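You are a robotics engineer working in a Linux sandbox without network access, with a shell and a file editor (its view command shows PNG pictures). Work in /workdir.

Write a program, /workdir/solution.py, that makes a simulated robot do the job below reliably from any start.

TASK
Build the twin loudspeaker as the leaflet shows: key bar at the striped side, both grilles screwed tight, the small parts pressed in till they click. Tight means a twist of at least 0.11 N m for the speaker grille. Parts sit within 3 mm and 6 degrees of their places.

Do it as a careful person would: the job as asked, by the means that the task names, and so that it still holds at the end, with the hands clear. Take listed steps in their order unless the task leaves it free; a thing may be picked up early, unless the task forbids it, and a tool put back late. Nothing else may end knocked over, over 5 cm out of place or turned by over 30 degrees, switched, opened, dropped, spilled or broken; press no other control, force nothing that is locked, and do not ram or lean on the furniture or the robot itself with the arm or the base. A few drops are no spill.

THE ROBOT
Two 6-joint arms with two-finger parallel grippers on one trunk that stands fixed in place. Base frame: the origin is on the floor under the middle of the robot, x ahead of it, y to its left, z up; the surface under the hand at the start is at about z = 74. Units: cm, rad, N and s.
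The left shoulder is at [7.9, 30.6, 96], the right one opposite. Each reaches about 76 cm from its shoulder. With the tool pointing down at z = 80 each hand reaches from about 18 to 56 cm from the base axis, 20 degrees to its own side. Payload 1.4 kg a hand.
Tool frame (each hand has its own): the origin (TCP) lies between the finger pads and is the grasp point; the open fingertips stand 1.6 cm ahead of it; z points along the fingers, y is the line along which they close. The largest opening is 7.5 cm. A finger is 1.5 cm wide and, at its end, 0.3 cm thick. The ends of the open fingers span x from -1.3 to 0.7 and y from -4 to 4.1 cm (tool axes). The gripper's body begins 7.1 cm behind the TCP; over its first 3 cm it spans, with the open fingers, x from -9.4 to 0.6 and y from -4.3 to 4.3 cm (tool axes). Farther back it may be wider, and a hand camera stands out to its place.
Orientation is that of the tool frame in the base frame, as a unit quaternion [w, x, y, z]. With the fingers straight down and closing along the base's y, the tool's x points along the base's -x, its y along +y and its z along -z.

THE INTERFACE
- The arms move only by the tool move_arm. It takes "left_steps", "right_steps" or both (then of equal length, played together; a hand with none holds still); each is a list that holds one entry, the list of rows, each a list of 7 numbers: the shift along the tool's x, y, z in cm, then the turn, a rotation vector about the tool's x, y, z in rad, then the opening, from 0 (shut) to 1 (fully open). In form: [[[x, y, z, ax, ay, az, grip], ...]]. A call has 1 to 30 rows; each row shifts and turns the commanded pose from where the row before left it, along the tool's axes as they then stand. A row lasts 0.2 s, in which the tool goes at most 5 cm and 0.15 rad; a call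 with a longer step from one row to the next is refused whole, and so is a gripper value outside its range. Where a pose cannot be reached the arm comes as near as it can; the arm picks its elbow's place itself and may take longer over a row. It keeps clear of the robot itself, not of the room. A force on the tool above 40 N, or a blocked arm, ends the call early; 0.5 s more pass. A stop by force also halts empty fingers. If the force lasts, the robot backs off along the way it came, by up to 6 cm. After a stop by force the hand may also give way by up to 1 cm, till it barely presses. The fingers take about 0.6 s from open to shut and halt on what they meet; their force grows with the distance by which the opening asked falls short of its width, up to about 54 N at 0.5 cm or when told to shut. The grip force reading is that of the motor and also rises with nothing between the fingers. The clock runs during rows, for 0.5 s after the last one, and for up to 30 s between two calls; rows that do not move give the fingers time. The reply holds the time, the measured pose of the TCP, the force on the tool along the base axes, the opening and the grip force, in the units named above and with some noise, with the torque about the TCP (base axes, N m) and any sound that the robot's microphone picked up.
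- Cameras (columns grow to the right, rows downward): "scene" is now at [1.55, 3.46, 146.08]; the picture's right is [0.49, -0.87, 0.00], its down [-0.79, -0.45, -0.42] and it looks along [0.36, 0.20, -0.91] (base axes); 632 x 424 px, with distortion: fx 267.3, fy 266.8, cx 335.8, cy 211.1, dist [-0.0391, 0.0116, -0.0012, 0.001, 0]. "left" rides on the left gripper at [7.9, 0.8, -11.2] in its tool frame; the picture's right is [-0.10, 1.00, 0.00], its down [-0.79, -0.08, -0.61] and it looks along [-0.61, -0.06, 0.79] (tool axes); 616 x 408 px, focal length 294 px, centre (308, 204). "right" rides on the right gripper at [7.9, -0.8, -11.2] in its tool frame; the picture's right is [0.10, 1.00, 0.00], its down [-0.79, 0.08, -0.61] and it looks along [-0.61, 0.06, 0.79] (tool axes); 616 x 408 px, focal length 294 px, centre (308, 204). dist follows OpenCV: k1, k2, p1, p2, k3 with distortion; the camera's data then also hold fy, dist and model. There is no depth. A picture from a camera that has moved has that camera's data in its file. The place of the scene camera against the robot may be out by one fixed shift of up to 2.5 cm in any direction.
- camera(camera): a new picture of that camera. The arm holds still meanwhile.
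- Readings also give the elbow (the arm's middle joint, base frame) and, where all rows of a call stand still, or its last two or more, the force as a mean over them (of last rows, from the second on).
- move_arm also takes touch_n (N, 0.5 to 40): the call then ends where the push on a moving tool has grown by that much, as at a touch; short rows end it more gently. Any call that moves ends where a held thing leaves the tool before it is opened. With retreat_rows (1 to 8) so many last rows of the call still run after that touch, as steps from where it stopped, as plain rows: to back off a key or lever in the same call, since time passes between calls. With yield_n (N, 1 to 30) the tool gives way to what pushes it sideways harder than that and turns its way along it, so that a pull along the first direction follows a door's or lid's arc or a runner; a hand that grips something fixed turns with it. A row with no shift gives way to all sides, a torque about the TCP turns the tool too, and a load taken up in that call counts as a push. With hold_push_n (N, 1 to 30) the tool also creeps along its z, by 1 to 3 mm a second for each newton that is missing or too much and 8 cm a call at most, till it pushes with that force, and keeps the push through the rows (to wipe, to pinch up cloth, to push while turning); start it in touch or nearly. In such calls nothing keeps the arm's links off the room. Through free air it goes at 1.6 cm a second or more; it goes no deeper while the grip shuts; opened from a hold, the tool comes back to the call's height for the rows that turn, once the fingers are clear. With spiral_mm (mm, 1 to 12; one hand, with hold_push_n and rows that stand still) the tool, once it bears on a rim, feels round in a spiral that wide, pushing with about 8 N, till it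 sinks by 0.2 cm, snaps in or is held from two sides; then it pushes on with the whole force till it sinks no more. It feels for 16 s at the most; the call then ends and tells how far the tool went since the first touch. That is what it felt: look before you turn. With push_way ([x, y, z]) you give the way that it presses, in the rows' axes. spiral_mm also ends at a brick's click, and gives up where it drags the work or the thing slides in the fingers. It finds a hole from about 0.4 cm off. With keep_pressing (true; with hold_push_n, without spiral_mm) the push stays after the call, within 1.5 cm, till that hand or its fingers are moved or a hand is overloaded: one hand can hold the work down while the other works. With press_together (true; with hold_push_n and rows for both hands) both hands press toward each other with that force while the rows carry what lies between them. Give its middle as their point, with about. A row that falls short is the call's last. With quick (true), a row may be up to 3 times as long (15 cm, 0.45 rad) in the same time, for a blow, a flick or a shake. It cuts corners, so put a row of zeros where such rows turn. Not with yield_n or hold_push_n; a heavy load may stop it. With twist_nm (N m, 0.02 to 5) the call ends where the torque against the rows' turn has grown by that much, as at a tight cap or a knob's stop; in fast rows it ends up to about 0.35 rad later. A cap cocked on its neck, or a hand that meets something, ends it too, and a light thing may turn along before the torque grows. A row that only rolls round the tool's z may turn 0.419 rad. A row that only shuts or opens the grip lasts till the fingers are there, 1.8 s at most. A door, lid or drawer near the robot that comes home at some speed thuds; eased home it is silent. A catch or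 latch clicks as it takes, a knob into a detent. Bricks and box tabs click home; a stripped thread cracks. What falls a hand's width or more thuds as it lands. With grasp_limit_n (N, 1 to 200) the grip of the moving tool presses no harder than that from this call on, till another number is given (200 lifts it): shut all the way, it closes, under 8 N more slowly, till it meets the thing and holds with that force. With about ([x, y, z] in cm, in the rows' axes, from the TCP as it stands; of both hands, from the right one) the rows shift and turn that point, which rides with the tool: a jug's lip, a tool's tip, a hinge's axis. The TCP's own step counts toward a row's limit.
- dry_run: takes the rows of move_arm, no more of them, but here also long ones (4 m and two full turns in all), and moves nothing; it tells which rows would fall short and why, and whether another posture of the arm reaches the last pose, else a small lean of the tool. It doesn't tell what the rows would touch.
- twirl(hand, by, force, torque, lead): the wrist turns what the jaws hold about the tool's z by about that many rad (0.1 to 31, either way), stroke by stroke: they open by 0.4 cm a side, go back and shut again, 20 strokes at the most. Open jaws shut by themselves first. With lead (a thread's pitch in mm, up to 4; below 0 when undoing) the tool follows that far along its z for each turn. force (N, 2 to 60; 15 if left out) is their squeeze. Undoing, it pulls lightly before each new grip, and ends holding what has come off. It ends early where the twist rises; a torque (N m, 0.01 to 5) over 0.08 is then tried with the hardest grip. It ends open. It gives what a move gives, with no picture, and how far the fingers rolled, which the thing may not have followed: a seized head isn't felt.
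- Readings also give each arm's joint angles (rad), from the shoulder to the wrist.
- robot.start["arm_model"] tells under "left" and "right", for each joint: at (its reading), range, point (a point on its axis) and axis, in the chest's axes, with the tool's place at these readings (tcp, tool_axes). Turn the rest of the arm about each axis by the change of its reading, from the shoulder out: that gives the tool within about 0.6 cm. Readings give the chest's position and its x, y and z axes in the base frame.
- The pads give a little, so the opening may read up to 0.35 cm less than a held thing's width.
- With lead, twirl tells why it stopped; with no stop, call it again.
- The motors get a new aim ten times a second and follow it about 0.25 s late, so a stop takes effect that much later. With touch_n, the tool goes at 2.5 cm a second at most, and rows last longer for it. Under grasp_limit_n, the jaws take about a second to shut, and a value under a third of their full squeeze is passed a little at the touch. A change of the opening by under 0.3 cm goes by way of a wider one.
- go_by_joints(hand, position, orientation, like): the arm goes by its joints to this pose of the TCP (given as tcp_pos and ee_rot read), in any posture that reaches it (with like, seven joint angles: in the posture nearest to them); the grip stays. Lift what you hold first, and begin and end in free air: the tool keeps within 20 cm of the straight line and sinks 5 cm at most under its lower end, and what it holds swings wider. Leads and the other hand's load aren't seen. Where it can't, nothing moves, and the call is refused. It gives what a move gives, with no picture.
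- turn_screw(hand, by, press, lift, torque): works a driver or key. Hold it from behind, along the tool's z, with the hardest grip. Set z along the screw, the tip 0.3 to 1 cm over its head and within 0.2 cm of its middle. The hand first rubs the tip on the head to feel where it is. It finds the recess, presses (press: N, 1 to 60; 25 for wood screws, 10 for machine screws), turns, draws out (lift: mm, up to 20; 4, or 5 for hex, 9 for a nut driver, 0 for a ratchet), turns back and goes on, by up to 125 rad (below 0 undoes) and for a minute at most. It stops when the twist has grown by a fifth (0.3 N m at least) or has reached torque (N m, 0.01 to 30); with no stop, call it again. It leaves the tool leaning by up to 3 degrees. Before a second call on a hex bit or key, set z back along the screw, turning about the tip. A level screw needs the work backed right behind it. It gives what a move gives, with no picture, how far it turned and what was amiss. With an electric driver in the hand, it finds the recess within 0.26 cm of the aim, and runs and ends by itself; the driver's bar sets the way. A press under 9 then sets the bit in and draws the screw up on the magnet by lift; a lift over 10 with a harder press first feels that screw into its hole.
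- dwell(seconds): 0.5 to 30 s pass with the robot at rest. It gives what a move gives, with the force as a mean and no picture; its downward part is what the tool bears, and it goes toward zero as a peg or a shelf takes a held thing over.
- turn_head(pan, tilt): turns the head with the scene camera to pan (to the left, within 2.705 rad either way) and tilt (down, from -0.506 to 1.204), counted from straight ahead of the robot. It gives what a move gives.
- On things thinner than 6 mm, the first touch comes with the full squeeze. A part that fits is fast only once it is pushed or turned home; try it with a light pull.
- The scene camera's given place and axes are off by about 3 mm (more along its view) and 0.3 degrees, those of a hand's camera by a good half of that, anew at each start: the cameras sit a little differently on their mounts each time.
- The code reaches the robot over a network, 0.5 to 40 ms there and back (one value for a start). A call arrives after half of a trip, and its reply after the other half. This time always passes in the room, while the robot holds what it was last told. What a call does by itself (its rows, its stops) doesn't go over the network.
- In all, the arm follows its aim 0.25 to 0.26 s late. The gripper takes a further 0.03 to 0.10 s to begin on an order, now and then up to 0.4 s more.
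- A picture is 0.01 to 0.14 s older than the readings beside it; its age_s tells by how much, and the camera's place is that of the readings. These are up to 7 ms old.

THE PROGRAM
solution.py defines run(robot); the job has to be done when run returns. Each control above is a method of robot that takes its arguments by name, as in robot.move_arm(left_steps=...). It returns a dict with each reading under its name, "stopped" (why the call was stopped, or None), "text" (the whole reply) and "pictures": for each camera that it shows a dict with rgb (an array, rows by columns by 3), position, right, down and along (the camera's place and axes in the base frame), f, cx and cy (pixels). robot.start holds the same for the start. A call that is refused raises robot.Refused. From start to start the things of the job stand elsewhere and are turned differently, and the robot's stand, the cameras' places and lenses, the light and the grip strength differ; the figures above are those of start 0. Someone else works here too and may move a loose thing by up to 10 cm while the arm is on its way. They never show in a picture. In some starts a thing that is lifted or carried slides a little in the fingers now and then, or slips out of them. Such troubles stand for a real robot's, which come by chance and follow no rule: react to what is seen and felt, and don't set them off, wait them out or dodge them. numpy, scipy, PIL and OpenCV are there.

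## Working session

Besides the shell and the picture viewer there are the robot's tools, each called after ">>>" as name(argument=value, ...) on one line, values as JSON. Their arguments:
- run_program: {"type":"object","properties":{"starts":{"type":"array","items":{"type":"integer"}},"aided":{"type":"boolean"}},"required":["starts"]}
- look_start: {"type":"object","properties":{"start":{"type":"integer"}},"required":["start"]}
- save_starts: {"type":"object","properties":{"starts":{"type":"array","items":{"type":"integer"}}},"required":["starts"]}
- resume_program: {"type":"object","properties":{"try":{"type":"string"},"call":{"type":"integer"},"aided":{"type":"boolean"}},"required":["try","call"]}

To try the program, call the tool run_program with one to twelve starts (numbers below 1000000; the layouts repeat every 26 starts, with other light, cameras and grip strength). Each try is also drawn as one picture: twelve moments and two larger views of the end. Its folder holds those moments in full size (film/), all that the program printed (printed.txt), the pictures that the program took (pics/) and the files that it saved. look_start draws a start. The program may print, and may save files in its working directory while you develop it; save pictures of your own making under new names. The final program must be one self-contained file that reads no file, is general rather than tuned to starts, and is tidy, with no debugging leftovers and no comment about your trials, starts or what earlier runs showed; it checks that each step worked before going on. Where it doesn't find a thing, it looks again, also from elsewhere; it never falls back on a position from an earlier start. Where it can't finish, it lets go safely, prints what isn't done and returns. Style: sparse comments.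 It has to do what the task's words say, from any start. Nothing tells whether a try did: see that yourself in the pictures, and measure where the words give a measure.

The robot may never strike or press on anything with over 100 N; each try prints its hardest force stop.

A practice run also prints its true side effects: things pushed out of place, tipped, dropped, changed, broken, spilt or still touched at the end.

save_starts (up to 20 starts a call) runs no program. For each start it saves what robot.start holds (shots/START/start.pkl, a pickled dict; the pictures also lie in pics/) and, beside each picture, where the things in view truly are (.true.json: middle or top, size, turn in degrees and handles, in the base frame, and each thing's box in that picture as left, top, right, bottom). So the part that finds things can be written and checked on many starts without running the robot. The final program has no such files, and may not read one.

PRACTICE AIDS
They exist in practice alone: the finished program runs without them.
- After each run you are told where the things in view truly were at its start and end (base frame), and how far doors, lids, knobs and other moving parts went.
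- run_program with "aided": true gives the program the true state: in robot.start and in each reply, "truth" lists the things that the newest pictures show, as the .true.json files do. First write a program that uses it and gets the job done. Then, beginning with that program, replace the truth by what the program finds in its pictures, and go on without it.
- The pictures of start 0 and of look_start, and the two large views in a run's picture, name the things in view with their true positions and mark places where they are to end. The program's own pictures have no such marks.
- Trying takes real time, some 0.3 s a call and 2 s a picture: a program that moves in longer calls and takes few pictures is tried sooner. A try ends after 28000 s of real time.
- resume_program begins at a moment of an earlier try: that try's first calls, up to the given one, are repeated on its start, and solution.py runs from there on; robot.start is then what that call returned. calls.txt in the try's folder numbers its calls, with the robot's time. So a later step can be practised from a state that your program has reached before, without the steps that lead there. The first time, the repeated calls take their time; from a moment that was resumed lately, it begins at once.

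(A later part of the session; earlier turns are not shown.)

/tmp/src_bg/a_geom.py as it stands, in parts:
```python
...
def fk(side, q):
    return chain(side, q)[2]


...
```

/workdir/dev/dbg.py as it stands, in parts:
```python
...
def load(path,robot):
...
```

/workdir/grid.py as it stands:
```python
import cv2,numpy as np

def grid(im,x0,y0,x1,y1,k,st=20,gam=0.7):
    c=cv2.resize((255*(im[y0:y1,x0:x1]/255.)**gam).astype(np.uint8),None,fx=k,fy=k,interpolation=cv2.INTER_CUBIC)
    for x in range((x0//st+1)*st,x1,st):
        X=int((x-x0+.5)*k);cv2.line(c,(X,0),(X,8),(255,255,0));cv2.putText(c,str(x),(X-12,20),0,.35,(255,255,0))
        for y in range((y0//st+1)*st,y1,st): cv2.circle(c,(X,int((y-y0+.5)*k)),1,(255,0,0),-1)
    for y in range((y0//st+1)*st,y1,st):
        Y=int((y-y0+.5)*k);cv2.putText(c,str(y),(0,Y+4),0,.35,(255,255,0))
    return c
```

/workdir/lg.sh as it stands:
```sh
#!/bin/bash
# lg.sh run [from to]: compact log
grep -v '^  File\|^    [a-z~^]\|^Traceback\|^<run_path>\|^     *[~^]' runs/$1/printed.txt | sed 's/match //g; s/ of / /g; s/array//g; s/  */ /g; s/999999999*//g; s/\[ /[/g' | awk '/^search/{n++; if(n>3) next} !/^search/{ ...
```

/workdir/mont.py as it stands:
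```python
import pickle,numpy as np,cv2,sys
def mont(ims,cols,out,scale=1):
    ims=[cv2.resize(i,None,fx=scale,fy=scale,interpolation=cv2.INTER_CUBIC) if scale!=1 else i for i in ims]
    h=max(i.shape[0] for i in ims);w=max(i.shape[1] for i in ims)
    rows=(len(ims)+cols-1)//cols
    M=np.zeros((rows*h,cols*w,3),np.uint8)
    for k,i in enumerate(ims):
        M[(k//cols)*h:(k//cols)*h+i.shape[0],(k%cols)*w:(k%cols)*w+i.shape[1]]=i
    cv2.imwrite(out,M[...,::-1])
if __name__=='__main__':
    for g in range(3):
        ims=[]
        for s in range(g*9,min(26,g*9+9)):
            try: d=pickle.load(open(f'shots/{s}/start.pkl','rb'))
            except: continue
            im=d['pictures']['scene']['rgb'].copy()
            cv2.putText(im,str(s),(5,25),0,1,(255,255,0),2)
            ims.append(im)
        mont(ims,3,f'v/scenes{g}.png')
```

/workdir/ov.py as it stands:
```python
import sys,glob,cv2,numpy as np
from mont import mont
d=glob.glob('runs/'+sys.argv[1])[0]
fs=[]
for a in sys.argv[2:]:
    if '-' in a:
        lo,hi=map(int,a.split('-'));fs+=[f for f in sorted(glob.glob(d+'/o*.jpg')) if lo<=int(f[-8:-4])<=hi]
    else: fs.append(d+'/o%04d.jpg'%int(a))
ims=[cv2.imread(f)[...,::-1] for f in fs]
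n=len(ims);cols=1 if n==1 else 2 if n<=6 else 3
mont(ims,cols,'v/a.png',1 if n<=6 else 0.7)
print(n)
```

View /workdir/v/a.png

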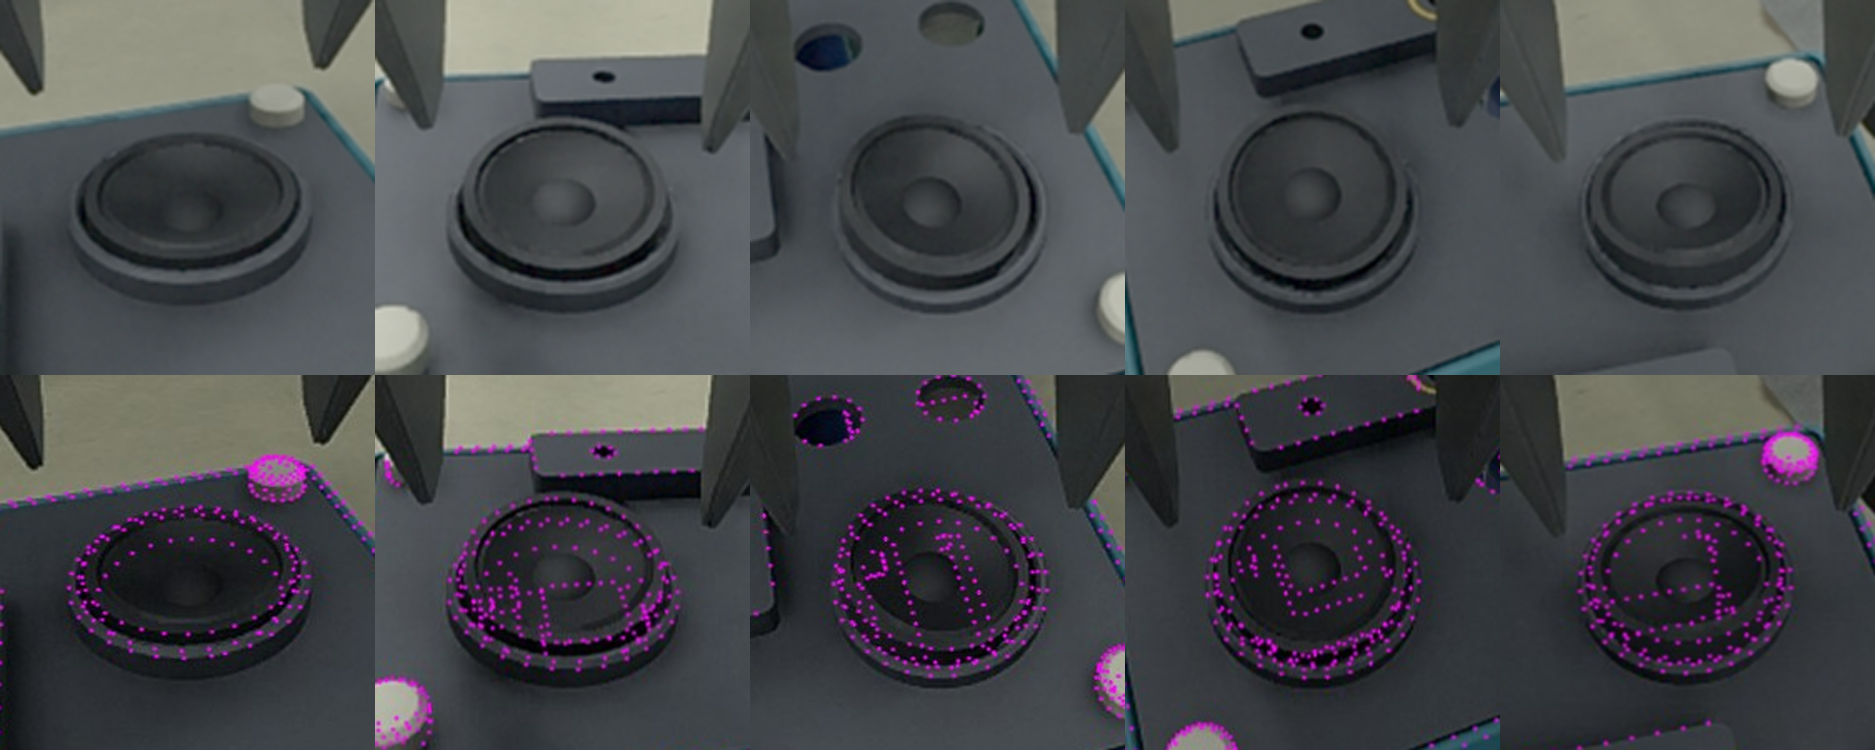

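```bash
cd /workdir && python ov.py 032_start41 219 222-234 534 546; W=330 ./lg.sh 032_start41 | sed -n '/shift pad at 71.8/,/aligned/p'; sed -n '205,235p' runs/032_start41/calls.txt | paste - - - ; python - <<'E'
import pickle,numpy as np
np.set_printoptions(precision=1,suppress=True,linewidth=200)
from lib import *
for a in pickle.load(open('runs/032_start41/aims.pkl','rb')):
    if 218<=a[0]<=234: print(a[0],a[1],a[2],np.degrees(a[3]),np.degrees(a[4]),fk(a[1],a[4]).p,a[6])
E
```

```text
4
shift pad at 71.8, 30.9 left pitch 52 [46. 44. 74.] tilt 0
 grip miss [-2.88 1.66 -1.1 ] width 4.91 5.0 23.9 214
 SLID 0.52 63 held 0.77 52 4 [1.9 -0.02 2.17] [9.35 10.32 90. ] 219
 #229 move_arm stopped in row 7 (left hand): the force on the tool passed its limit at 52 N (the readings are from after the stop); the commanded pose is now the measured one
 set down [-2.24 9.47 18.27] [0.29 -1.91 3.88]
fit pad at 45.9, 44.5 left pitch -11 cost 1.4 short 0.0
 grip miss [0.91 -0.8 1.09] width 4.95 5.0 24.0 243
 hosts [0.77 431] [4] held 0.91 65 2 [-0.23 0. 2.64] [-0.82 -1.05 84.52] 247
 hosts [0.71 282] [2] held 0.96 24 0 [-0.22 0. 2.63] [-0.04 -0.22 84.44] 251
 hosts [0.72 301] [5] held 0.97 26 0 [-0.22 -0. 2.62] [-0.49 0.04 84.57] 254
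 aligned [-0.45 0.1 12.45] [-0.36 -0.34 0.1 ] 254
205 446.8 s camera	206 448.3 s move_arm	207 449.5 s move_arm
208 450.6 s move_arm	209 452.0 s move_arm	210 453.1 s move_arm
211 454.1 s move_arm	212 455.0 s move_arm	213 456.0 s move_arm
214 458.5 s move_arm	215 460.3 s move_arm	216 466.9 s move_arm
217 472.1 s move_arm	218 472.8 s go_by_joints	219 472.8 s camera
220 474.4 s move_arm	221 475.1 s move_arm	222 475.9 s move_arm
223 476.6 s move_arm	224 477.4 s move_arm	225 478.1 s move_arm
226 478.9 s move_arm	227 479.6 s move_arm	228 480.4 s move_arm
229 482.3 s move_arm	230 483.1 s move_arm	231 484.4 s move_arm
232 486.2 s move_arm	233 487.3 s move_arm	234 487.4 s camera
235 492.1 s move_arm		
218 left 2 [-26.17  28.83 137.5  -32.81  70.81 -15.38] [-26.1   28.22 137.34 -32.11  70.73 -15.44] [44.33 43.9  77.8 ] [ 0.3 -0.4  2.3]
220 left True [-29.14  39.42 145.91 -64.27  64.83 -12.73] [-29.12  37.02 146.24 -63.15  66.08 -12.22] [44.   44.43 77.03] [-2.3 -1.6 18. ]
221 left True [-28.67  40.13 146.17 -65.12  64.73 -13.37] [-28.89  37.12 146.65 -64.22  66.13 -12.3 ] [44.02 44.27 77.13] [-6.7 -2.8 19.9]
222 left True [-28.83  40.36 145.43 -64.45  64.53 -13.48] [-28.91  37.17 146.63 -64.26  66.15 -12.2 ] [44.02 44.29 77.12] [-8.  -4.6 22.3]
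223 left True [-28.89  40.38 145.42 -64.42  64.53 -13.41] [-28.93  37.17 146.63 -64.26  66.12 -12.2 ] [44.02 44.29 77.12] [-7.5 -3.8 23.1]
224 left True [-28.91  40.38 145.42 -64.41  64.5  -13.42] [-29.05  37.18 146.53 -64.08  66.12 -12.2 ] [44.01 44.38 77.1 ] [-8.6 -5.5 23.5]
225 left True [-29.    40.34 145.35 -64.27  64.42 -13.46] [-29.04  37.19 146.51 -64.07  66.13 -12.2 ] [44.02 44.38 77.1 ] [-8.6 -4.8 24. ]
226 left True [-29.02  40.35 145.35 -64.23  64.43 -13.45] [-29.04  37.19 146.51 -64.07  66.13 -12.2 ] [44.02 44.38 77.1 ] [-8.9 -4.5 23.8]
227 left True [-29.03  40.35 145.35 -64.22  64.43 -13.45] [-29.04  37.19 146.51 -64.07  66.13 -12.2 ] [44.02 44.38 77.1 ] [-9.2 -4.7 24. ]
228 left True [-29.03  40.35 145.35 -64.21  64.43 -13.45] [-29.04  37.19 146.51 -64.07  66.13 -12.2 ] [44.02 44.38 77.1 ] [-8.3 -5.  24.3]
229 left False [-29.39  37.2  147.84 -66.93  67.99 -10.51] [-29.39  37.2  147.84 -66.93  67.99 -10.51] [43.67 44.92 77.39] [-2.2 -1.5  2. ]
230 left True [-29.39  37.18 147.84 -66.96  67.98 -10.53] [-29.36  37.19 147.84 -67.    67.97 -10.47] [43.7  44.9  77.42] [-3.9 -1.4  2.7]
232 left True [-29.37  32.31 147.84 -61.21  67.97 -10.51] [-29.46  33.51 147.3  -61.47  67.33 -10.81] [43.79 44.86 78.36] [ 0.1 -0.2 -4.3]
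233 left True [-29.43  28.79 147.8  -57.17  67.34 -10.82] [-29.34  29.87 147.16 -57.57  66.8  -11.11] [43.98 44.73 79.66] [ 1.3  0.9 -4.5]
```

View /workdir/v/a.png

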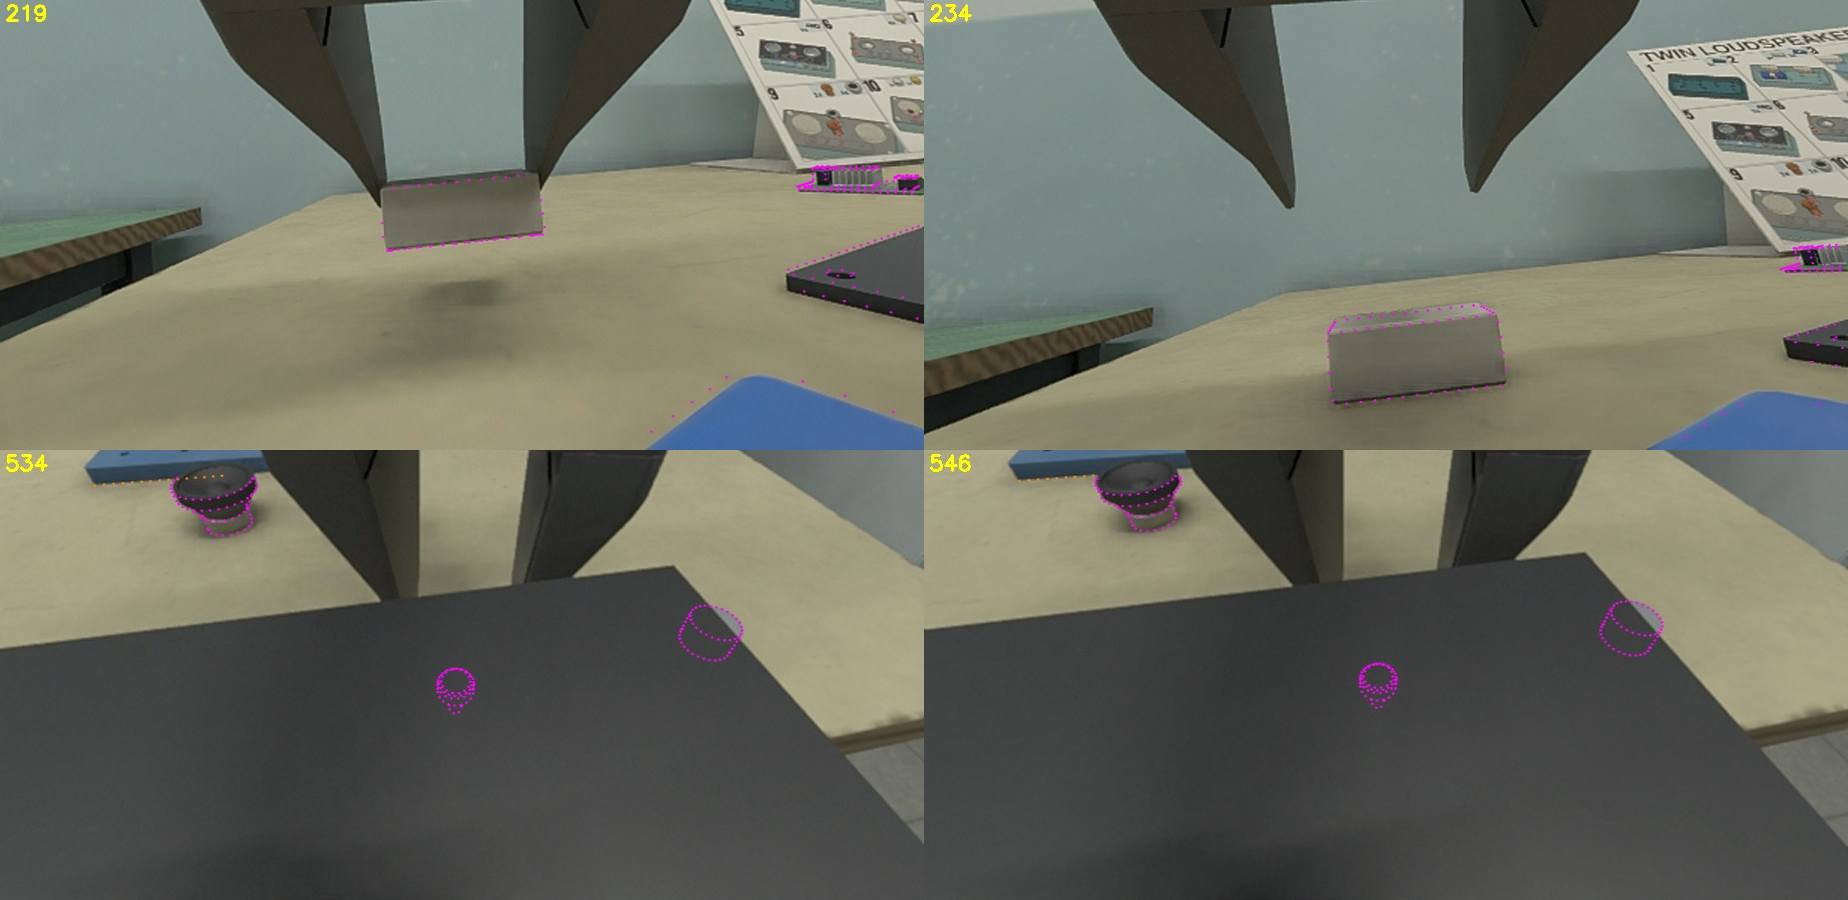

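```bash
cd /workdir && wc -l src/* && cat src/l_handle.py
```

```text
   151 src/a_geom.py
   339 src/b_track.py
    60 src/c_hand.py
   190 src/d_parts.py
    78 src/e_belief.py
   285 src/f_arm.py
   108 src/g_things.py
   173 src/h_find.py
   155 src/i_sight.py
   300 src/j_motion.py
   283 src/k_plan.py
   367 src/l_handle.py
   271 src/m_job.py
  2760 total


# ---------------------------------------------------------------- picking, placing and pressing

STEP, TURN_OPENING, THREAD = 0.13, 6.8, 3 * PI


def say(*words, **options):
    pass


class Handler(Planner):
    def move_to(self, arm, pose, speed=0.5):
        path = arm.line(pose)
        if path is None or not arm.lead(path, speed=speed):
            raise Trouble("the %s arm can't go straight on" % arm.side)

    def recognise(self, view, thing):
        if not (self.confirm(view, thing) if thing.name in SMALL and thing.parent is None else self.observe(view, thing).good):
            raise Lost(thing)

    def see_hosts(self, view, host):
        """Observe the case and what is built into it, up to host."""
        fits = [self.observe(view, t) for t in lineage(host)]
        say("   hosts", fits, [round(f.surprise) for f in fits], end="")
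        if not any(f.good for f in fits) and not any(self.follow(view, t) for t in lineage(host) if t.name in LARGE):
            raise Lost(lineage(host)[0])

    def grasp(self, thing, grip, force):
        arm = grip.arm
        arm.grip = grip.opening / OPEN
        self.travel(arm, (thing.pose @ grip.onset).shifted(3 * UP), True)
        view = arm.view()
        if thing.parent is None:
            self.see_large(view)
        else:
            self.see_hosts(view, thing.parent)
        self.recognise(view, thing)
        point, middle = grip.tool.inv(grip.point), grip.askew(grip.point)
        slack = (grip.opening - grip.width) / 2
        if slack < 0.55:
            high = (thing.pose @ grip.onset).shifted(1.2 * UP)
            self.move_to(arm, high)
            arm.settle(high, [0.4 * slack, 0.4 * slack, 0.3], point=point, turn=0.02)
            arm.glide(thing.pose(middle) + 0.25 * UP - arm.tool(point), point)
        else:
            self.move_to(arm, (thing.pose @ grip.onset).shifted(0.35 * UP))
        within = 0.07 if thing.kind.size < 4 else 0.12
        for again in range(3):
            arm.settle(thing.pose @ grip.onset, within, point=point, turn=0.02)
            if again < 2:
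                self.observe(arm.view(), thing)
                if np.abs(arm.tool(point) - thing.pose(middle)).max() < 1.3 * within:
                    break
        miss = arm.tool(point) - thing.pose(middle)
        say("  grip miss", arm.tool.R.T @ miss * 10, end="")
        if norm(miss) > 0.45:
            raise Lost(thing)
        arm.set_grip(0, 6, grasp_limit_n=force)
        say("  width", arm.width, "of", grip.width, arm.reply[arm.side + "_gripper_force"], self.robot.n)
        if not -0.4 < arm.width - grip.width < 0.3 or arm.width < 0.1:
            arm.set_grip(grip.opening, 3)
            raise Lost(thing)

    def pick(self, thing, grip):
        """The pads centre the thing and square it."""
        arm = grip.arm
        self.grasp(thing, grip, 50 if thing.kind.mass > 0.1 else 25)
        thing.attach(arm)
        thing.local = thing.local @ grip.askew
        thing.stir(norm(rotv(grip.askew.R)), 0)
        thing.shape, arm.held, arm.hold, arm.load = thing.kind.shape, thing, grip, thing.kind.mass
        self.belief.loosen(thing.at, [0.04, 0.15, 0.03, 0.03, 0.015, 0.03 * bool(thing.kind.period)])
        local, way = thing.local, grip.tool.R[:, 1]
        rows = [np.r_[0, 1, 0, np.cross(local.R @ grip.point, [0, 1, 0])]]
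        miss = [-local(grip.point)[1]]
        for axis in [UP] + [np.cross(UP, way)] * bool(thing.kind.period):
            rows.append(np.r_[0, 0, 0, np.cross(local.R @ axis, [0, 1, 0])])
            miss.append(-(local.R @ axis)[1])
        self.belief.know(self.belief.rows((thing.at, np.array(rows))), np.array(miss), [0.02, 0.015, 0.01][:len(rows)])
        arm.glide(1.2 * UP, thing.local.p)
        self.belief.loosen(thing.at, [0.03, 0.005, 0.03, 0.005, 0.03, 0.005])

    def let_go(self, arm, opening, host=None):
        """Ease off, open, and draw straight up."""
        arm.play([arm.q + arm.bias], speed=0.2)
        if arm.held:
            arm.unload(host)
        arm.set_grip(opening, 3)
        arm.glide(1.2 * UP, [0, 0, TIP])
        self.rise(arm, 1.5)

    def look_held(self, arm, host=None):
        """One view of the held thing, which may have slid between the pads, and of where it goes."""
        view, thing = arm.view(), arm.held
        if host is None:
            self.see_large(view)
        else:
            self.see_hosts(view, host)
        others = self.covers(view, thing.centre, thing.kind.radius, thing)
        fit, kept = thing.sight(view, others, 0.35), self.belief.P.copy()
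        if not fit.good or fit.match < 0.75 or fit.surprise > 15:
            for across, swing in ((0.06, 0.12), (0.4, 0.25))[:1 if fit.good else 2]:
                self.belief.loosen(thing.at, [across, 0.01, across, 0.01, swing, 0.01])
                self.belief.loosen_along(thing.at, 0.4 * arm.tool.R[2] * [1, 0, 1])
                slid = thing.sight(view, others)
                if slid.good and slid.match > max(fit.match + 0.15, 0.55 if fit.good else 0.48):
                    say("   SLID", fit, end="")
                    fit = slid
                    break
            else:
                self.belief.P = kept
        if fit.good:
            thing.accept(view, fit)
        say("   held", fit, "%.0f" % fit.surprise, thing.local.p, np.degrees(rotv(thing.pose.R)), self.robot.n)
        return fit.good

    def carry(self, arm, goal, height, host=None):
        """Bring the held thing to a height over its goal, and look."""
        obstacles = self.obstacles()
        pts, room = self.carried_points(arm)
        tool = goal @ arm.held.local.inv
        while height < 8 and self.clearance(tool.shifted(height * UP)(pts), room, obstacles) < 0.9:
            height += 0.5
        q = arm.joints(tool, 0.0)
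        if q is None:
            raise Trouble("out of reach")
        self.travel(arm, self.raised(arm, q, height), True)
        self.look_held(arm, host)

    def set_down(self, arm, place):
        grip, thing = arm.hold, arm.held
        self.carry(arm, place.pose, 2.0)
        tool = place.pose @ thing.local.inv
        foot = thing.local(thing.kind.centre * [1, 1, 0])
        self.move_to(arm, tool.shifted(0.5 * UP))
        arm.settle(tool.shifted(0.3 * UP), [0.4, 0.4, 0.15], point=foot, turn=0.012)
        arm.glide((tool(foot)[2] - arm.tool(foot)[2] - 0.3) * UP, foot)
        say('  set down', (arm.tool(foot) - tool(foot)) * 10, np.degrees(rotv(thing.pose.R @ place.pose.R.T)))
        self.let_go(arm, place.opening)
        turn = wrap(heading(thing.pose.R @ grip.tool.R) - heading(place.pose.R @ grip.tool.R))
        thing.put(thing.kind.resting(*thing.centre[:2], rz(turn) @ place.pose.R), 0.3)
        self.recognise(arm.view(), thing)

    def enter(self, arm, place, seat, local):
        """Lead the held thing into its seat as far as the fingers let it."""
        thing, host, clicks = arm.held, seat.host, arm.clicks
        low = max(seat.depth - 0.75, place.short - 0.15)

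        def goal(height):
            return (host.pose @ local @ thing.local.inv).shifted(height * UP)

        def miss():
            return thing.pose.minus(host.pose @ local)

        def gone_in(force):
            """The readings run ahead of the hand by 0.3 mm for each newton that it presses."""
            enough = min(0.35 if seat.play < 0.15 else 0.25, 0.5 * (seat.depth - low))
            return arm.clicks > clicks or miss()[2] < seat.depth - enough - 0.03 * force

        self.carry(arm, host.pose @ local, seat.depth + 1.5, host)
        fine, lean = np.clip(0.7 * seat.play, 0.05, 0.1), 0.022 if thing.kind.size < 4.5 else 0.012
        turn = np.array([lean, lean, np.clip(0.5 * seat.play / thing.kind.radius, 0.005, 0.02) if thing.kind.period else 0.1])
        self.move_to(arm, goal(seat.depth + 0.6))
        away = unit((place.pose.p - arm.tool(arm.mount.p)) * [1, 1, 0])
        for aside in np.outer([0, 0, -0.12, 0.12, -0.24, 0.24], away):
            for again in range(3):
                arm.settle(goal(seat.depth + 0.25).shifted(aside), [fine, fine, 0.11], point=thing.local.p, turn=turn)
                if again < 2:
                    seen = self.look_held(arm, host)
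                    if again and not seen:
                        raise Trouble("the %s has shifted in the fingers" % thing.name)
                    if seen and np.abs(miss()[:2] - aside[:2]).max() < 1.2 * fine and (np.abs(miss()[3:]) < 1.3 * turn).all():
                        break
            say("  aligned", miss()[:3] * 10, np.degrees(miss()[3:]), self.robot.n)
            arm.glide(low * UP + aside - miss()[:3], thing.local.p)
            say("  lowered", miss()[:3] * 10, np.degrees(miss()[3:]), "to", low * 10, self.robot.n)
            for force in (0, 4, 7) if seat.press else (0, 3.5) if thing.kind.size < 10 else (0,):
                if force:
                    arm.bear(force, thing.local.p)
                    say("  urged", force, miss()[:3] * 10, self.robot.n)
                if seat.thread or gone_in(force):
                    if miss()[2] > place.short + 0.9:
                        self.move_to(arm, goal(place.short + 0.3).shifted(miss()[:3] * [0.5, 0.5, 0]), 0.15)
                    if low > place.short and miss()[2] > place.short + 0.1 * bool(force):
                        arm.glide((place.short - 0.2 - miss()[2]) * UP, thing.local.p)
                        say("  down", miss()[:3] * 10, np.degrees(miss()[3:]), self.robot.n)
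                    return
            if force:
                arm.bear(0.5, thing.local.p)
            self.belief.loosen(thing.at, [0.03, 0.005, 0.03, 0.005, 0.005, 0.005])
            lineage(host)[0].stir(0.04, 0.003)
            self.look_held(arm, host)
            if seat.play < 0.1 and 0 < miss()[2] - seat.depth < 0.4:
                self.belief.loosen_along(thing.at, 0.15 * unit(thing.local.p - arm.mount.p))
                self.belief.know((thing.errors() - carried(host.pose.p, thing.pose.p) @ host.errors())[2:3],
                                 [seat.depth - miss()[2]], [0.05])
            say("  blocked", miss()[:3] * 10, np.degrees(miss()[3:]), self.robot.n)
            arm.glide((seat.depth + 0.35 - miss()[2]) * UP, thing.local.p)
        raise Trouble("the %s doesn't go in" % thing.name)

    def insert(self, arm, place, seat, local):
        thing, clicks = arm.held, arm.clicks
        self.enter(arm, place, seat, local)
        for force in (3,) if not seat.press or place.short > 0.05 else (6, 12, 18):
            if arm.clicks == clicks:
                arm.bear(force, thing.local.p)
                say("  bore", force, thing.pose.minus(seat.host.pose @ local)[:3] * 10, arm.force, self.robot.n)
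        if seat.thread:
            return self.screw(arm, seat, local)
        self.let_go(arm, place.opening, seat.host)
        thing.clicked = arm.clicks > clicks
        thing.shape = SEATED_BAFFLE if thing.name == "baffle" else thing.shape
        for _ in range(3):
            if not seat.press or thing.clicked:
                break
            self.check_seated(arm, thing, seat, local, 0.6 * seat.depth)
            arm = self.press(thing, seat)
        self.check_seated(arm, thing, seat, local)

    def locate(self, thing):
        """Pin down a part on the case by looking from several sides."""
        eyes, good = [], 0
        self.belief.reset(thing.at, [0.4, 0.4, 0.5, 0.15, 0.15, 0.15 * bool(thing.kind.period) + 0.01])
        while good < 3:
            view = len(eyes) < 5 and self.look_at(thing.centre, 16 + thing.kind.size / 2, eyes, thing)
            if not view:
                raise Lost(thing)
            eyes.append(view.cam.p)
            self.see_hosts(view, thing.parent)
            fit = self.observe(view, thing, 0.5)
            good += fit.good
            say("  locate", fit, thing.local.p, np.degrees(rotv(thing.local.R)), self.robot.n)

    def check_seated(self, arm, thing, seat, local, proud=0.0):
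        """See that a part lies in its seat, or in line with it and so much higher at the most."""
        view, fits = arm.view(), []
        swing = 1 / thing.kind.radius if thing.kind.period else 0.01
        snug = [0.6 * seat.play, 0.6 * seat.play, 0.04 + 0.4 * proud, 0.008 + 0.03 * proud, 0.008 + 0.03 * proud, 0.6 * seat.play * swing]
        lineage(seat.host)[0].stir(0.08, 0.006)
        self.see_hosts(view, seat.host)
        thing.local = local.shifted(0.4 * proud * UP)
        for sigma in ([0.3, 0.3, 0.4, 0.08, 0.08, 0.3 * swing], snug):
            self.belief.reset(thing.at, sigma)
            fits.append(thing.sight(view, self.covers(view, thing.centre, thing.kind.radius, thing), 0.4))
        say("  seated?", fits, [round(f.surprise) for f in fits], [((seat.host.pose.inv @ f.pose).minus(local) * [10, 10, 10, 57, 57, 57]).round(1) for f in fits], self.robot.n)
        if thing.clicked or fits[1].good and fits[1].match > fits[0].match - 0.12:
            return thing.accept(view, fits[1]) if proud and fits[1].good else None
        if fits[0].good:
            thing.local = seat.host.pose.inv @ fits[0].pose
        self.locate(thing)
        off, angle = thing.local.p - local.p, norm(rotv(thing.local.R @ local.R.T)[:3 if thing.kind.period else 2])
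        if norm(off[:2]) > 0.25 or off[2] > 0.22 + proud or angle > 0.085 + 0.12 / thing.kind.size + 0.2 * proud:
            raise Trouble("the %s sits askew" % thing.name)

    def press(self, thing, seat):
        """Push a part home with the fingertips."""
        height, span = seat.press
        spot, obstacles, options = thing.pose([0, 0, height]), self.obstacles(thing), []
        for arm in self.arms:
            for turn in (heading(arm.tool.R), *(bearing(arm, spot)[0] + np.array(TURNS))):
                for pitch in (0.08, 0.17, 0.32, 0.46, 0.6):
                    point = np.array([np.interp(pitch, [0.08, 0.25], [0.07, 0.45]), 0, 1.54])
                    R = stance(turn, pitch)
                    tool = Pose(spot - R @ point, R)
                    cost = self.strain(arm, tool) + 0.3 * norm(tool.minus(arm.tool)[3:]) + (arm not in self.unparked)
                    options.append((cost, arm, tool, point))
        for cost, arm, tool, point in sorted(options, key=lambda o: o[0]):
            if cost < np.inf and self.hand_gap(arm, tool.shifted(-0.2 * UP), span, obstacles) > 0.1:
                break
        else:
            raise Trouble("no way to press the " + thing.name)
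        arm.grip, clicks = span / OPEN, arm.clicks
        if norm(tool.minus(arm.tool) * [1, 1, 0.5, 5, 5, 5]) > 3:
            self.travel(arm, tool.shifted(2.5 * UP), True)
            view = arm.view()
            self.see_hosts(view, seat.host)
            self.observe(view, thing)
        else:
            arm.set_grip(span, 3)
        tool = Pose(thing.pose([0, 0, height]) - tool.R @ point, tool.R)
        self.move_to(arm, tool.shifted(0.6 * UP))
        arm.settle(tool.shifted(0.4 * UP), [0.08, 0.08, 0.2], point=point, turn=0.03)
        arm.glide(tool(point) - arm.tool(point) - 0.35 * UP, point)
        for force in (2, 7, 13, 20, 27):
            if arm.clicks == clicks:
                low = seat.pose([0, 0, height])[2] - arm.tool(point)[2]
                if force == 7 and low < -0.2:
                    arm.glide((low - 0.3) * UP, point)
                arm.bear(force, point)
                say("  pressed", force, (arm.tool(point) - seat.pose([0, 0, height])) * 10, arm.force, self.robot.n)
        thing.clicked = arm.clicks > clicks
        arm.bear(0, point)
        arm.grip = 3 / OPEN
        self.rise(arm, 2.5)
        return arm

    def sweep(self, arm, tool, thing, way, obstacles):
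        """Readings that turn the tool about a grille's axis, clockwise for way 1, as far as the hand is free."""
        axis, out = thing.pose.p, []
        for angle in np.arange(20) * STEP:
            pose = Pose(axis, rz(-way * angle)) @ Pose(-axis) @ tool
            q = arm.joints(pose, 0.06)
            if q is None or out and self.hand_gap(arm, pose, TURN_OPENING, obstacles) < 0.12:
                break
            out.append(q)
        return out

    def turning_grip(self, thing, way):
        point, _, width, reach = thing.kind.grips[0]
        spot, obstacles, best = thing.pose(point), self.obstacles(thing), (np.inf, None)
        for arm in self.arms:
            for pitch in (0, 0.17, 0.32):
                for turn in np.arange(-2.0, 2.01, STEP):
                    R = stance(bearing(arm, spot)[0] + turn, pitch)
                    tool = Pose(spot - R @ [0.05 + 0.25 * np.sin(pitch), 0, reach], R)
                    cost = 0.4 * self.strain(arm, tool) + 3 * pitch + 0.3 * (arm not in self.unparked)
                    if cost - 20 * STEP < best[0] and self.hand_gap(arm, tool, TURN_OPENING, obstacles) > 0.17:
                        steps = len(self.sweep(arm, tool, thing, way, obstacles))
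                        if steps > 3 and cost - steps * STEP < best[0]:
                            best = cost - steps * STEP, Grip(arm, thing.pose.inv @ tool, point, width, 0)
        if best[1] is None:
            raise Trouble("no room to turn the grille")
        best[1].opening = TURN_OPENING
        return best[1]

    def stroke(self, arm, thing, way, twists, fine=False, most=20):
        """Turn the gripped grille, and let go. Tells how far it went and whether it has come tight."""
        path, point = self.sweep(arm, arm.tool, thing, way, self.obstacles(thing))[:most], arm.tool.inv(thing.centre)
        aims = [arm.neutral(b) + np.clip((b - a) / np.radians(0.1), -1, 1) * arm.friction(b) + arm.spring(b, -3 * (1 + way) / 2 * UP, point)
                for a, b in zip(path, path[1:])]
        done, tight = 0, False
        while done < len(aims) and not tight:
            leg = aims[done:done + (1 if fine else 3)]
            done += len(leg)
            if not arm.play(leg, speed=0.4):
                break
            twists.append(way * arm.twist)
            extra = np.array(twists[-3:]) - np.median(twists[:-3] or twists)
            tight = way > 0 and len(twists) > 5 and (extra.min() > 0.1 and extra.mean() > 0.15 or extra[1:].min() > 0.26)
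        say("  stroke %.0f" % np.degrees(done * STEP), np.array(twists[-12:]), arm.width, self.robot.n)
        self.let_go(arm, TURN_OPENING, self.named("baffle")[0])
        self.named("case")[0].stir(*((0.25, 0.03) if tight else (0.06, 0.005)))
        return done * STEP, tight

    def screw(self, arm, seat, local):
        """Turn the grille that has just been set on its collar till its twist rises. The pads slip before the case turns."""
        thing, twists, stalls = arm.held, [], 0
        turned, tight = self.stroke(arm, thing, 1, twists, most=9)
        while turned < THREAD + 5 and stalls < 2:
            thing.local = local.shifted(-seat.thread * min(turned / THREAD, 1) * UP)
            self.belief.reset(thing.at, [0.06, 0.06, 0.06, 0.01, 0.01, 0.001])
            grip = self.turning_grip(thing, 1)
            self.grasp(thing, grip, 13 if turned < THREAD + 1.2 and not stalls else 19)
            more, tight = self.stroke(grip.arm, thing, 1, twists, fine=turned > THREAD - 2.6)
            turned += max(more, STEP)
            say("  turned %.0f" % np.degrees(turned), tight)
            if tight and turned > THREAD - 1.5:
                return self.check_seated(grip.arm, thing, seat, local.shifted(-seat.thread * UP))
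            stalls += tight
        turned = min(turned, THREAD) + 1
        while turned > 0:
            grip = self.turning_grip(thing, -1)
            self.grasp(thing, grip, 25)
            turned -= max(self.stroke(grip.arm, thing, -1, [])[0], STEP)
        thing.local = local
        raise Trouble("the grille's thread hasn't taken")
```

```bash
cd /workdir && cat src/m_job.py
```

```text
# ---------------------------------------------------------------- the job

FLOOR = 0.57


class Job(Handler):
    plan = ()

    def seats(self):
        """The leaflet's steps, one after the other."""
        case = self.named("case")[0]
        board, baffle = Seat("amplifier", case, (4.8, -1.4, 0.85), 0.83, 0.06), Seat("baffle", case, (0, 0, DECK), 0.6, 0.11)
        out = [Seat("pad", case, (x, 3.8, FLOOR), 0.9, 0.2) for x in (-5, 5)]
        out += [Seat("battery", case, (-4.8, -1.4, FLOOR), 0.8, 0.18), board,
                Seat("radio", board, (*SOCKET, 0.17), 0.66, 0.04, (1.38, 0)), baffle]
        out += [Seat("rivet", baffle, (*p, 0.55 - 1.355), 1.305, 0.06, (1.98, 0)) for p in POSTS]
        out += [Seat("driver", baffle, (*c, 0.5 - 2.31), 2.31, 0.3) for c in COLLARS]
        out += [Seat("grille", baffle, (*c, 0.92), 0.15, 0.1, thread=0.3) for c in COLLARS]
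        out += [Seat("tube", baffle, (0, -0.5, 0.5 - 2.8), 2.8, 0.05, (3.4, 1.85)),
                Seat("tweeter", baffle, (0, 3.3, 0.5 - 1.11), 1.11, 0.05, (1.73, 1.85))]
        return out + [Seat(name, baffle, (KEYS[name], -3.8, 1.4 - 0.82), 0.82, 0.06, (2.15 if name == "knob" else 1.55, 0))
                      for name in ("knob", "yellow", "white", "red")]

    def missing(self, names=KINDS):
        return [name for name in names if name != "leaflet" and len(self.named(name)) < KINDS[name].count]

    def sweep_table(self, names, least):
        """Look where the least has been seen so far, till nothing is missing or that is no longer worth it."""
        reach = np.min([norm(CELLS[:, :2] - shoulder(side)[:2]) for side in SIDES], 0)
        free, eyes = (self.inland(CELLS) > 1) & (reach < 79), []
        for t in self.things:
            if t.name in LARGE:
                Q = t.pose.inv(CELLS)[:, :2]
                free &= ((Q < t.kind.hull.min(0)[:2] - 1) | (Q > t.kind.hull.max(0)[:2] + 1)).any(1)
        cells = CELLS[free]
        apart = norm(cells[:, None] - cells)
        while self.missing(names) and len(eyes) < 24:
            worth = self.unseen[free] * (2 + np.exp(-(apart / 9) ** 2) @ self.unseen[free]) ** 0.5
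            if worth.max() < least:
                return
            point = cells[np.argmax(worth - (0.01 * norm(cells - eyes[-1]) if eyes else 0))]
            say("search", self.missing(names), point, "%.2f" % worth.max())
            view = self.look_at(point, 26, eyes)
            self.unseen[norm(CELLS - point) < 5] *= 0.4
            if view:
                eyes.append(view.cam.p)
                self.scan(view, 42)
                self.inspect()

    def doubt_surplus(self):
        for t in self.things:
            t.sure &= t.parent is not None or t.name in LARGE or len(self.named(t.name)) <= t.kind.count
        self.inspect(17)

    def search(self, names, spot=None, least=0.25):
        """Look in ever more places till none of these kinds is missing."""
        if spot is not None:
            self.unseen = np.maximum(self.unseen, 0.15 + np.exp(-(norm(CELLS - spot) / 11) ** 2))
            self.sweep_table(names, 1.2)
        for pan in (0, 0.55, -0.55):
            if self.missing(names):
                self.survey(pan)
                self.inspect()
        self.doubt_surplus()
        self.sweep_table(names, least)

    def refind(self, thing):
        """Find a large thing again after it has moved."""
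        for pan in (0, 0.4, -0.4):
            for arm in self.arms:
                self.park(arm)
            self.robot.turn_head(pan=pan, tilt=1.0)
            thing.attach(None)
            thing.put(flat(*thing.pose.p[:2], thing.pose.yaw), 5.0, 0.3)
            if self.observe(self.head.view(), thing, 0.35).good:
                thing.stir(0.3, 0.02)
                view = self.look_at(thing.centre, 30, thing=thing)
                if view and self.observe(view, thing).good:
                    break
        thing.astray = False

    def put_away(self, arm):
        """Set down what the hand holds on a free spot."""
        thing, obstacles = arm.held, self.obstacles()
        arm.hold.tool = thing.local.inv
        for R in thing.kind.rests:
            for _, spot, yaw in self.spots(thing, [arm])[:30]:
                for turn in np.arange(6) * PI / 3 if yaw is None else (yaw,):
                    place = self.placing(arm.hold, thing.kind, thing.kind.resting(*spot, rz(turn) @ R), obstacles)
                    if place:
                        return self.set_down(arm, place)
        raise Trouble("no place to put the %s down" % thing.name)

    def recover(self, lost):
        """Get the hands free, and find out where a thing has got to."""
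        for arm in self.arms:
            if arm in self.unparked:
                self.rise(arm, 3)
            if arm.held:
                self.put_away(arm)
        if lost is not None and lost.name in LARGE:
            self.refind(lost)
        elif lost in self.things:
            self.forget(lost)
            self.search([lost.name], lost.centre)

    def attempt(self, step, *details):
        lost, failed = [], False
        for _ in range(8):
            try:
                while failed:
                    self.recover(lost[-1] if lost else None)
                    lost = lost[:-1]
                    failed = bool(lost)
                for thing in [t for t in self.things if t.astray and t.parent is None]:
                    self.refind(thing)
                return step(*details)
            except Lost as error:
                print("Looking for the %s again." % error.args[0].name)
                say(traceback.format_exc(-2), self.robot.n)
                lost, failed = lost + [error.args[0]] * (error.args[0] not in lost), True
            except Trouble as error:
                if "nowhere" in str(error): raise
                print("Trying again: %s." % error)
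                say(traceback.format_exc(-2), self.robot.n)
                failed = True
        raise Trouble("a step keeps failing")

    def shift(self, thing, grip, place):
        if grip is None:
            raise Trouble("no way to move the %s" % thing.name)
        say("shift", thing, grip.arm.side, "pitch %.0f" % np.degrees(pitch_of(thing.pose.R @ grip.tool.R)), place.pose.p, "tilt %.0f" % np.degrees(place.pose.tilt))
        self.pick(thing, grip)
        self.set_down(grip.arm, place)

    def bring_case(self):
        case = self.named("case")[0]
        here, inside = case.local, [seat for seat in self.plan if seat.on is case and self.named(seat.name)]
        for cost, pose, blocking in self.bench_spots(case)[:60]:
            case.local = pose
            handy = all(self.accessible(seat, self.obstacles(*self.named(seat.name), *blocking)) for seat in inside)
            case.local = here
            if not handy:
                continue
            if pose is here:
                return
            if self.choose(case, pose, obstacles=self.obstacles(case, *blocking))[1]:
                say("case to", pose.p, np.degrees(pose.yaw), blocking, "cost %.1f" % cost)
                for thing in blocking:
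                    self.shift(thing, *self.staging(thing, None, pose)[1:])
                return self.shift(case, *self.choose(case, pose)[1:])
        raise Trouble("no place for the case")

    def make_room(self, thing):
        """Have another look at a part that can't be gripped and at its neighbours, and move the nearest one away."""
        def neighbours():
            return sorted((t for t in self.things if t.name in SMALL and t.parent is None and norm(t.centre - spot) < 10),
                          key=lambda t: norm(t.centre - spot) - t.kind.radius)

        spot, count = thing.centre, len(neighbours())
        for t in neighbours():
            t.sure = False
        self.inspect(19)
        if len(neighbours()) == count:
            for t in neighbours():
                grip, place = self.staging(t)[1:]
                if grip:
                    return self.shift(t, grip, place)

    def fetch(self, seat):
        """Pick up a part for a seat, by way of other spots if it is far off or lies badly. Tells the hand and the place."""
        for moves in range(4):
            for again in range(2):
                if all(t.fitted for t in self.named(seat.name)):
                    self.unseen = np.maximum(self.unseen, 0.4 * again)
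                    self.search([seat.name])
            loose = [t for t in self.named(seat.name) if not t.fitted]
            loose = [t for t in loose if t.parent is not None] or loose
            if not loose:
                raise Trouble("the %s is nowhere to be seen" % seat.name)
            cost, grip, place, thing = min([(*self.choose(t, seat.pose, seat.short, lean=seat.lean), t) for t in loose], key=lambda p: p[0])
            if cost > 3.5 + moves:
                detour = min([(*self.staging(t, seat), t) for t in loose], key=lambda p: p[0])
                if detour[0] + 1.5 < cost:
                    self.shift(detour[3], *detour[1:3])
                    continue
                if grip is None:
                    self.make_room(thing)
                    continue
            say("fit", thing, grip.arm.side, "pitch %.0f" % np.degrees(pitch_of(thing.pose.R @ grip.tool.R)), "cost %.1f short %.1f" % (cost, place.short))
            local = seat.host.pose.inv @ place.pose
            self.pick(thing, grip)
            return grip.arm, place, local
        raise Trouble("no way to fit the " + seat.name)

    def fit(self, seat):
        arm, place, local = self.fetch(seat)
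        thing = arm.held
        self.insert(arm, place, seat, local)
        thing.local = local.shifted(-seat.thread * UP)
        self.belief.reset(thing.at, [0.6 * seat.play, 0.6 * seat.play, 0.03, 0.003, 0.003, 0.6 * seat.play / thing.kind.radius])
        thing.fitted, seat.thing = True, thing

    def get_bearings(self):
        """Find the large things and calibrate the arms on them. Tells whether they stood still meanwhile."""
        for pan in (0, 0.4, -0.4):
            if self.missing(LARGE):
                self.survey(pan)
        if not self.named("case") or not self.named("baffle"):
            return False
        large = [t for t in self.things if t.name in ("case", "baffle", "rack")]
        x, y = np.mean([t.centre[:2] for t in large], 0)
        self.robot.turn_head(pan=float(np.arctan2(y, x)), tilt=1.0)
        before = self.head.view()
        where, good = self.taken(before, large, 2), all(self.calibrate(arm, 6) for arm in self.arms[::-1])
        for thing in large:
            eyes = []
            while good and thing.kind.period > PI and not thing.sure:
                view = len(eyes) < 5 and self.look_at(thing.centre, 25, eyes, thing)
                good = bool(view)
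                if view:
                    eyes.append(view.cam.p)
                    self.see_large(view)
        for arm in self.arms:
            self.park(arm)
        change = cv2.blur(self.head.view().soft - before.soft, (3, 3))[where]
        say("bearings", good, (np.abs(change - np.median(change, 0)).max(1) > 20).sum(), self.robot.n)
        return good and (np.abs(change - np.median(change, 0)).max(1) > 20).sum() < 40

    def get_ready(self):
        for arm in self.arms:
            arm.find_fingers(arm.view(self.robot.start["pictures"][arm.side]))
        blank = self.belief.x.copy(), self.belief.P.copy()
        for _ in range(4):
            self.belief.restart(*blank)
            if self.get_bearings():
                break
        else:
            raise Trouble("the case and the baffle can't be made out")
        self.inspect()
        self.search(SMALL, least=1.9)
        self.plan = self.seats()

    def build(self):
        self.get_ready()
        self.attempt(self.bring_case)
        for seat in self.plan:
            self.attempt(self.fit, seat)

    def finish(self):
        for arm in self.arms:
            try:
                if arm.held:
                    self.rise(arm, 3)
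                    self.put_away(arm)
                self.park(arm)
            except (Trouble, Lost, self.robot.Refused) as error:
                print("The %s hand isn't clear: %s." % (arm.side, error))


def run(robot):
    job = Job(robot)
    try:
        job.build()
    except (Trouble, Lost, robot.Refused) as error:
        print("Stopped: %s." % error)
    job.finish()
    undone = [seat.name for seat in job.plan if seat.thing is None] if job.plan else ["all parts"]
    print("Not fitted: %s." % ", ".join(undone) if undone else "The loudspeaker is built.")
```

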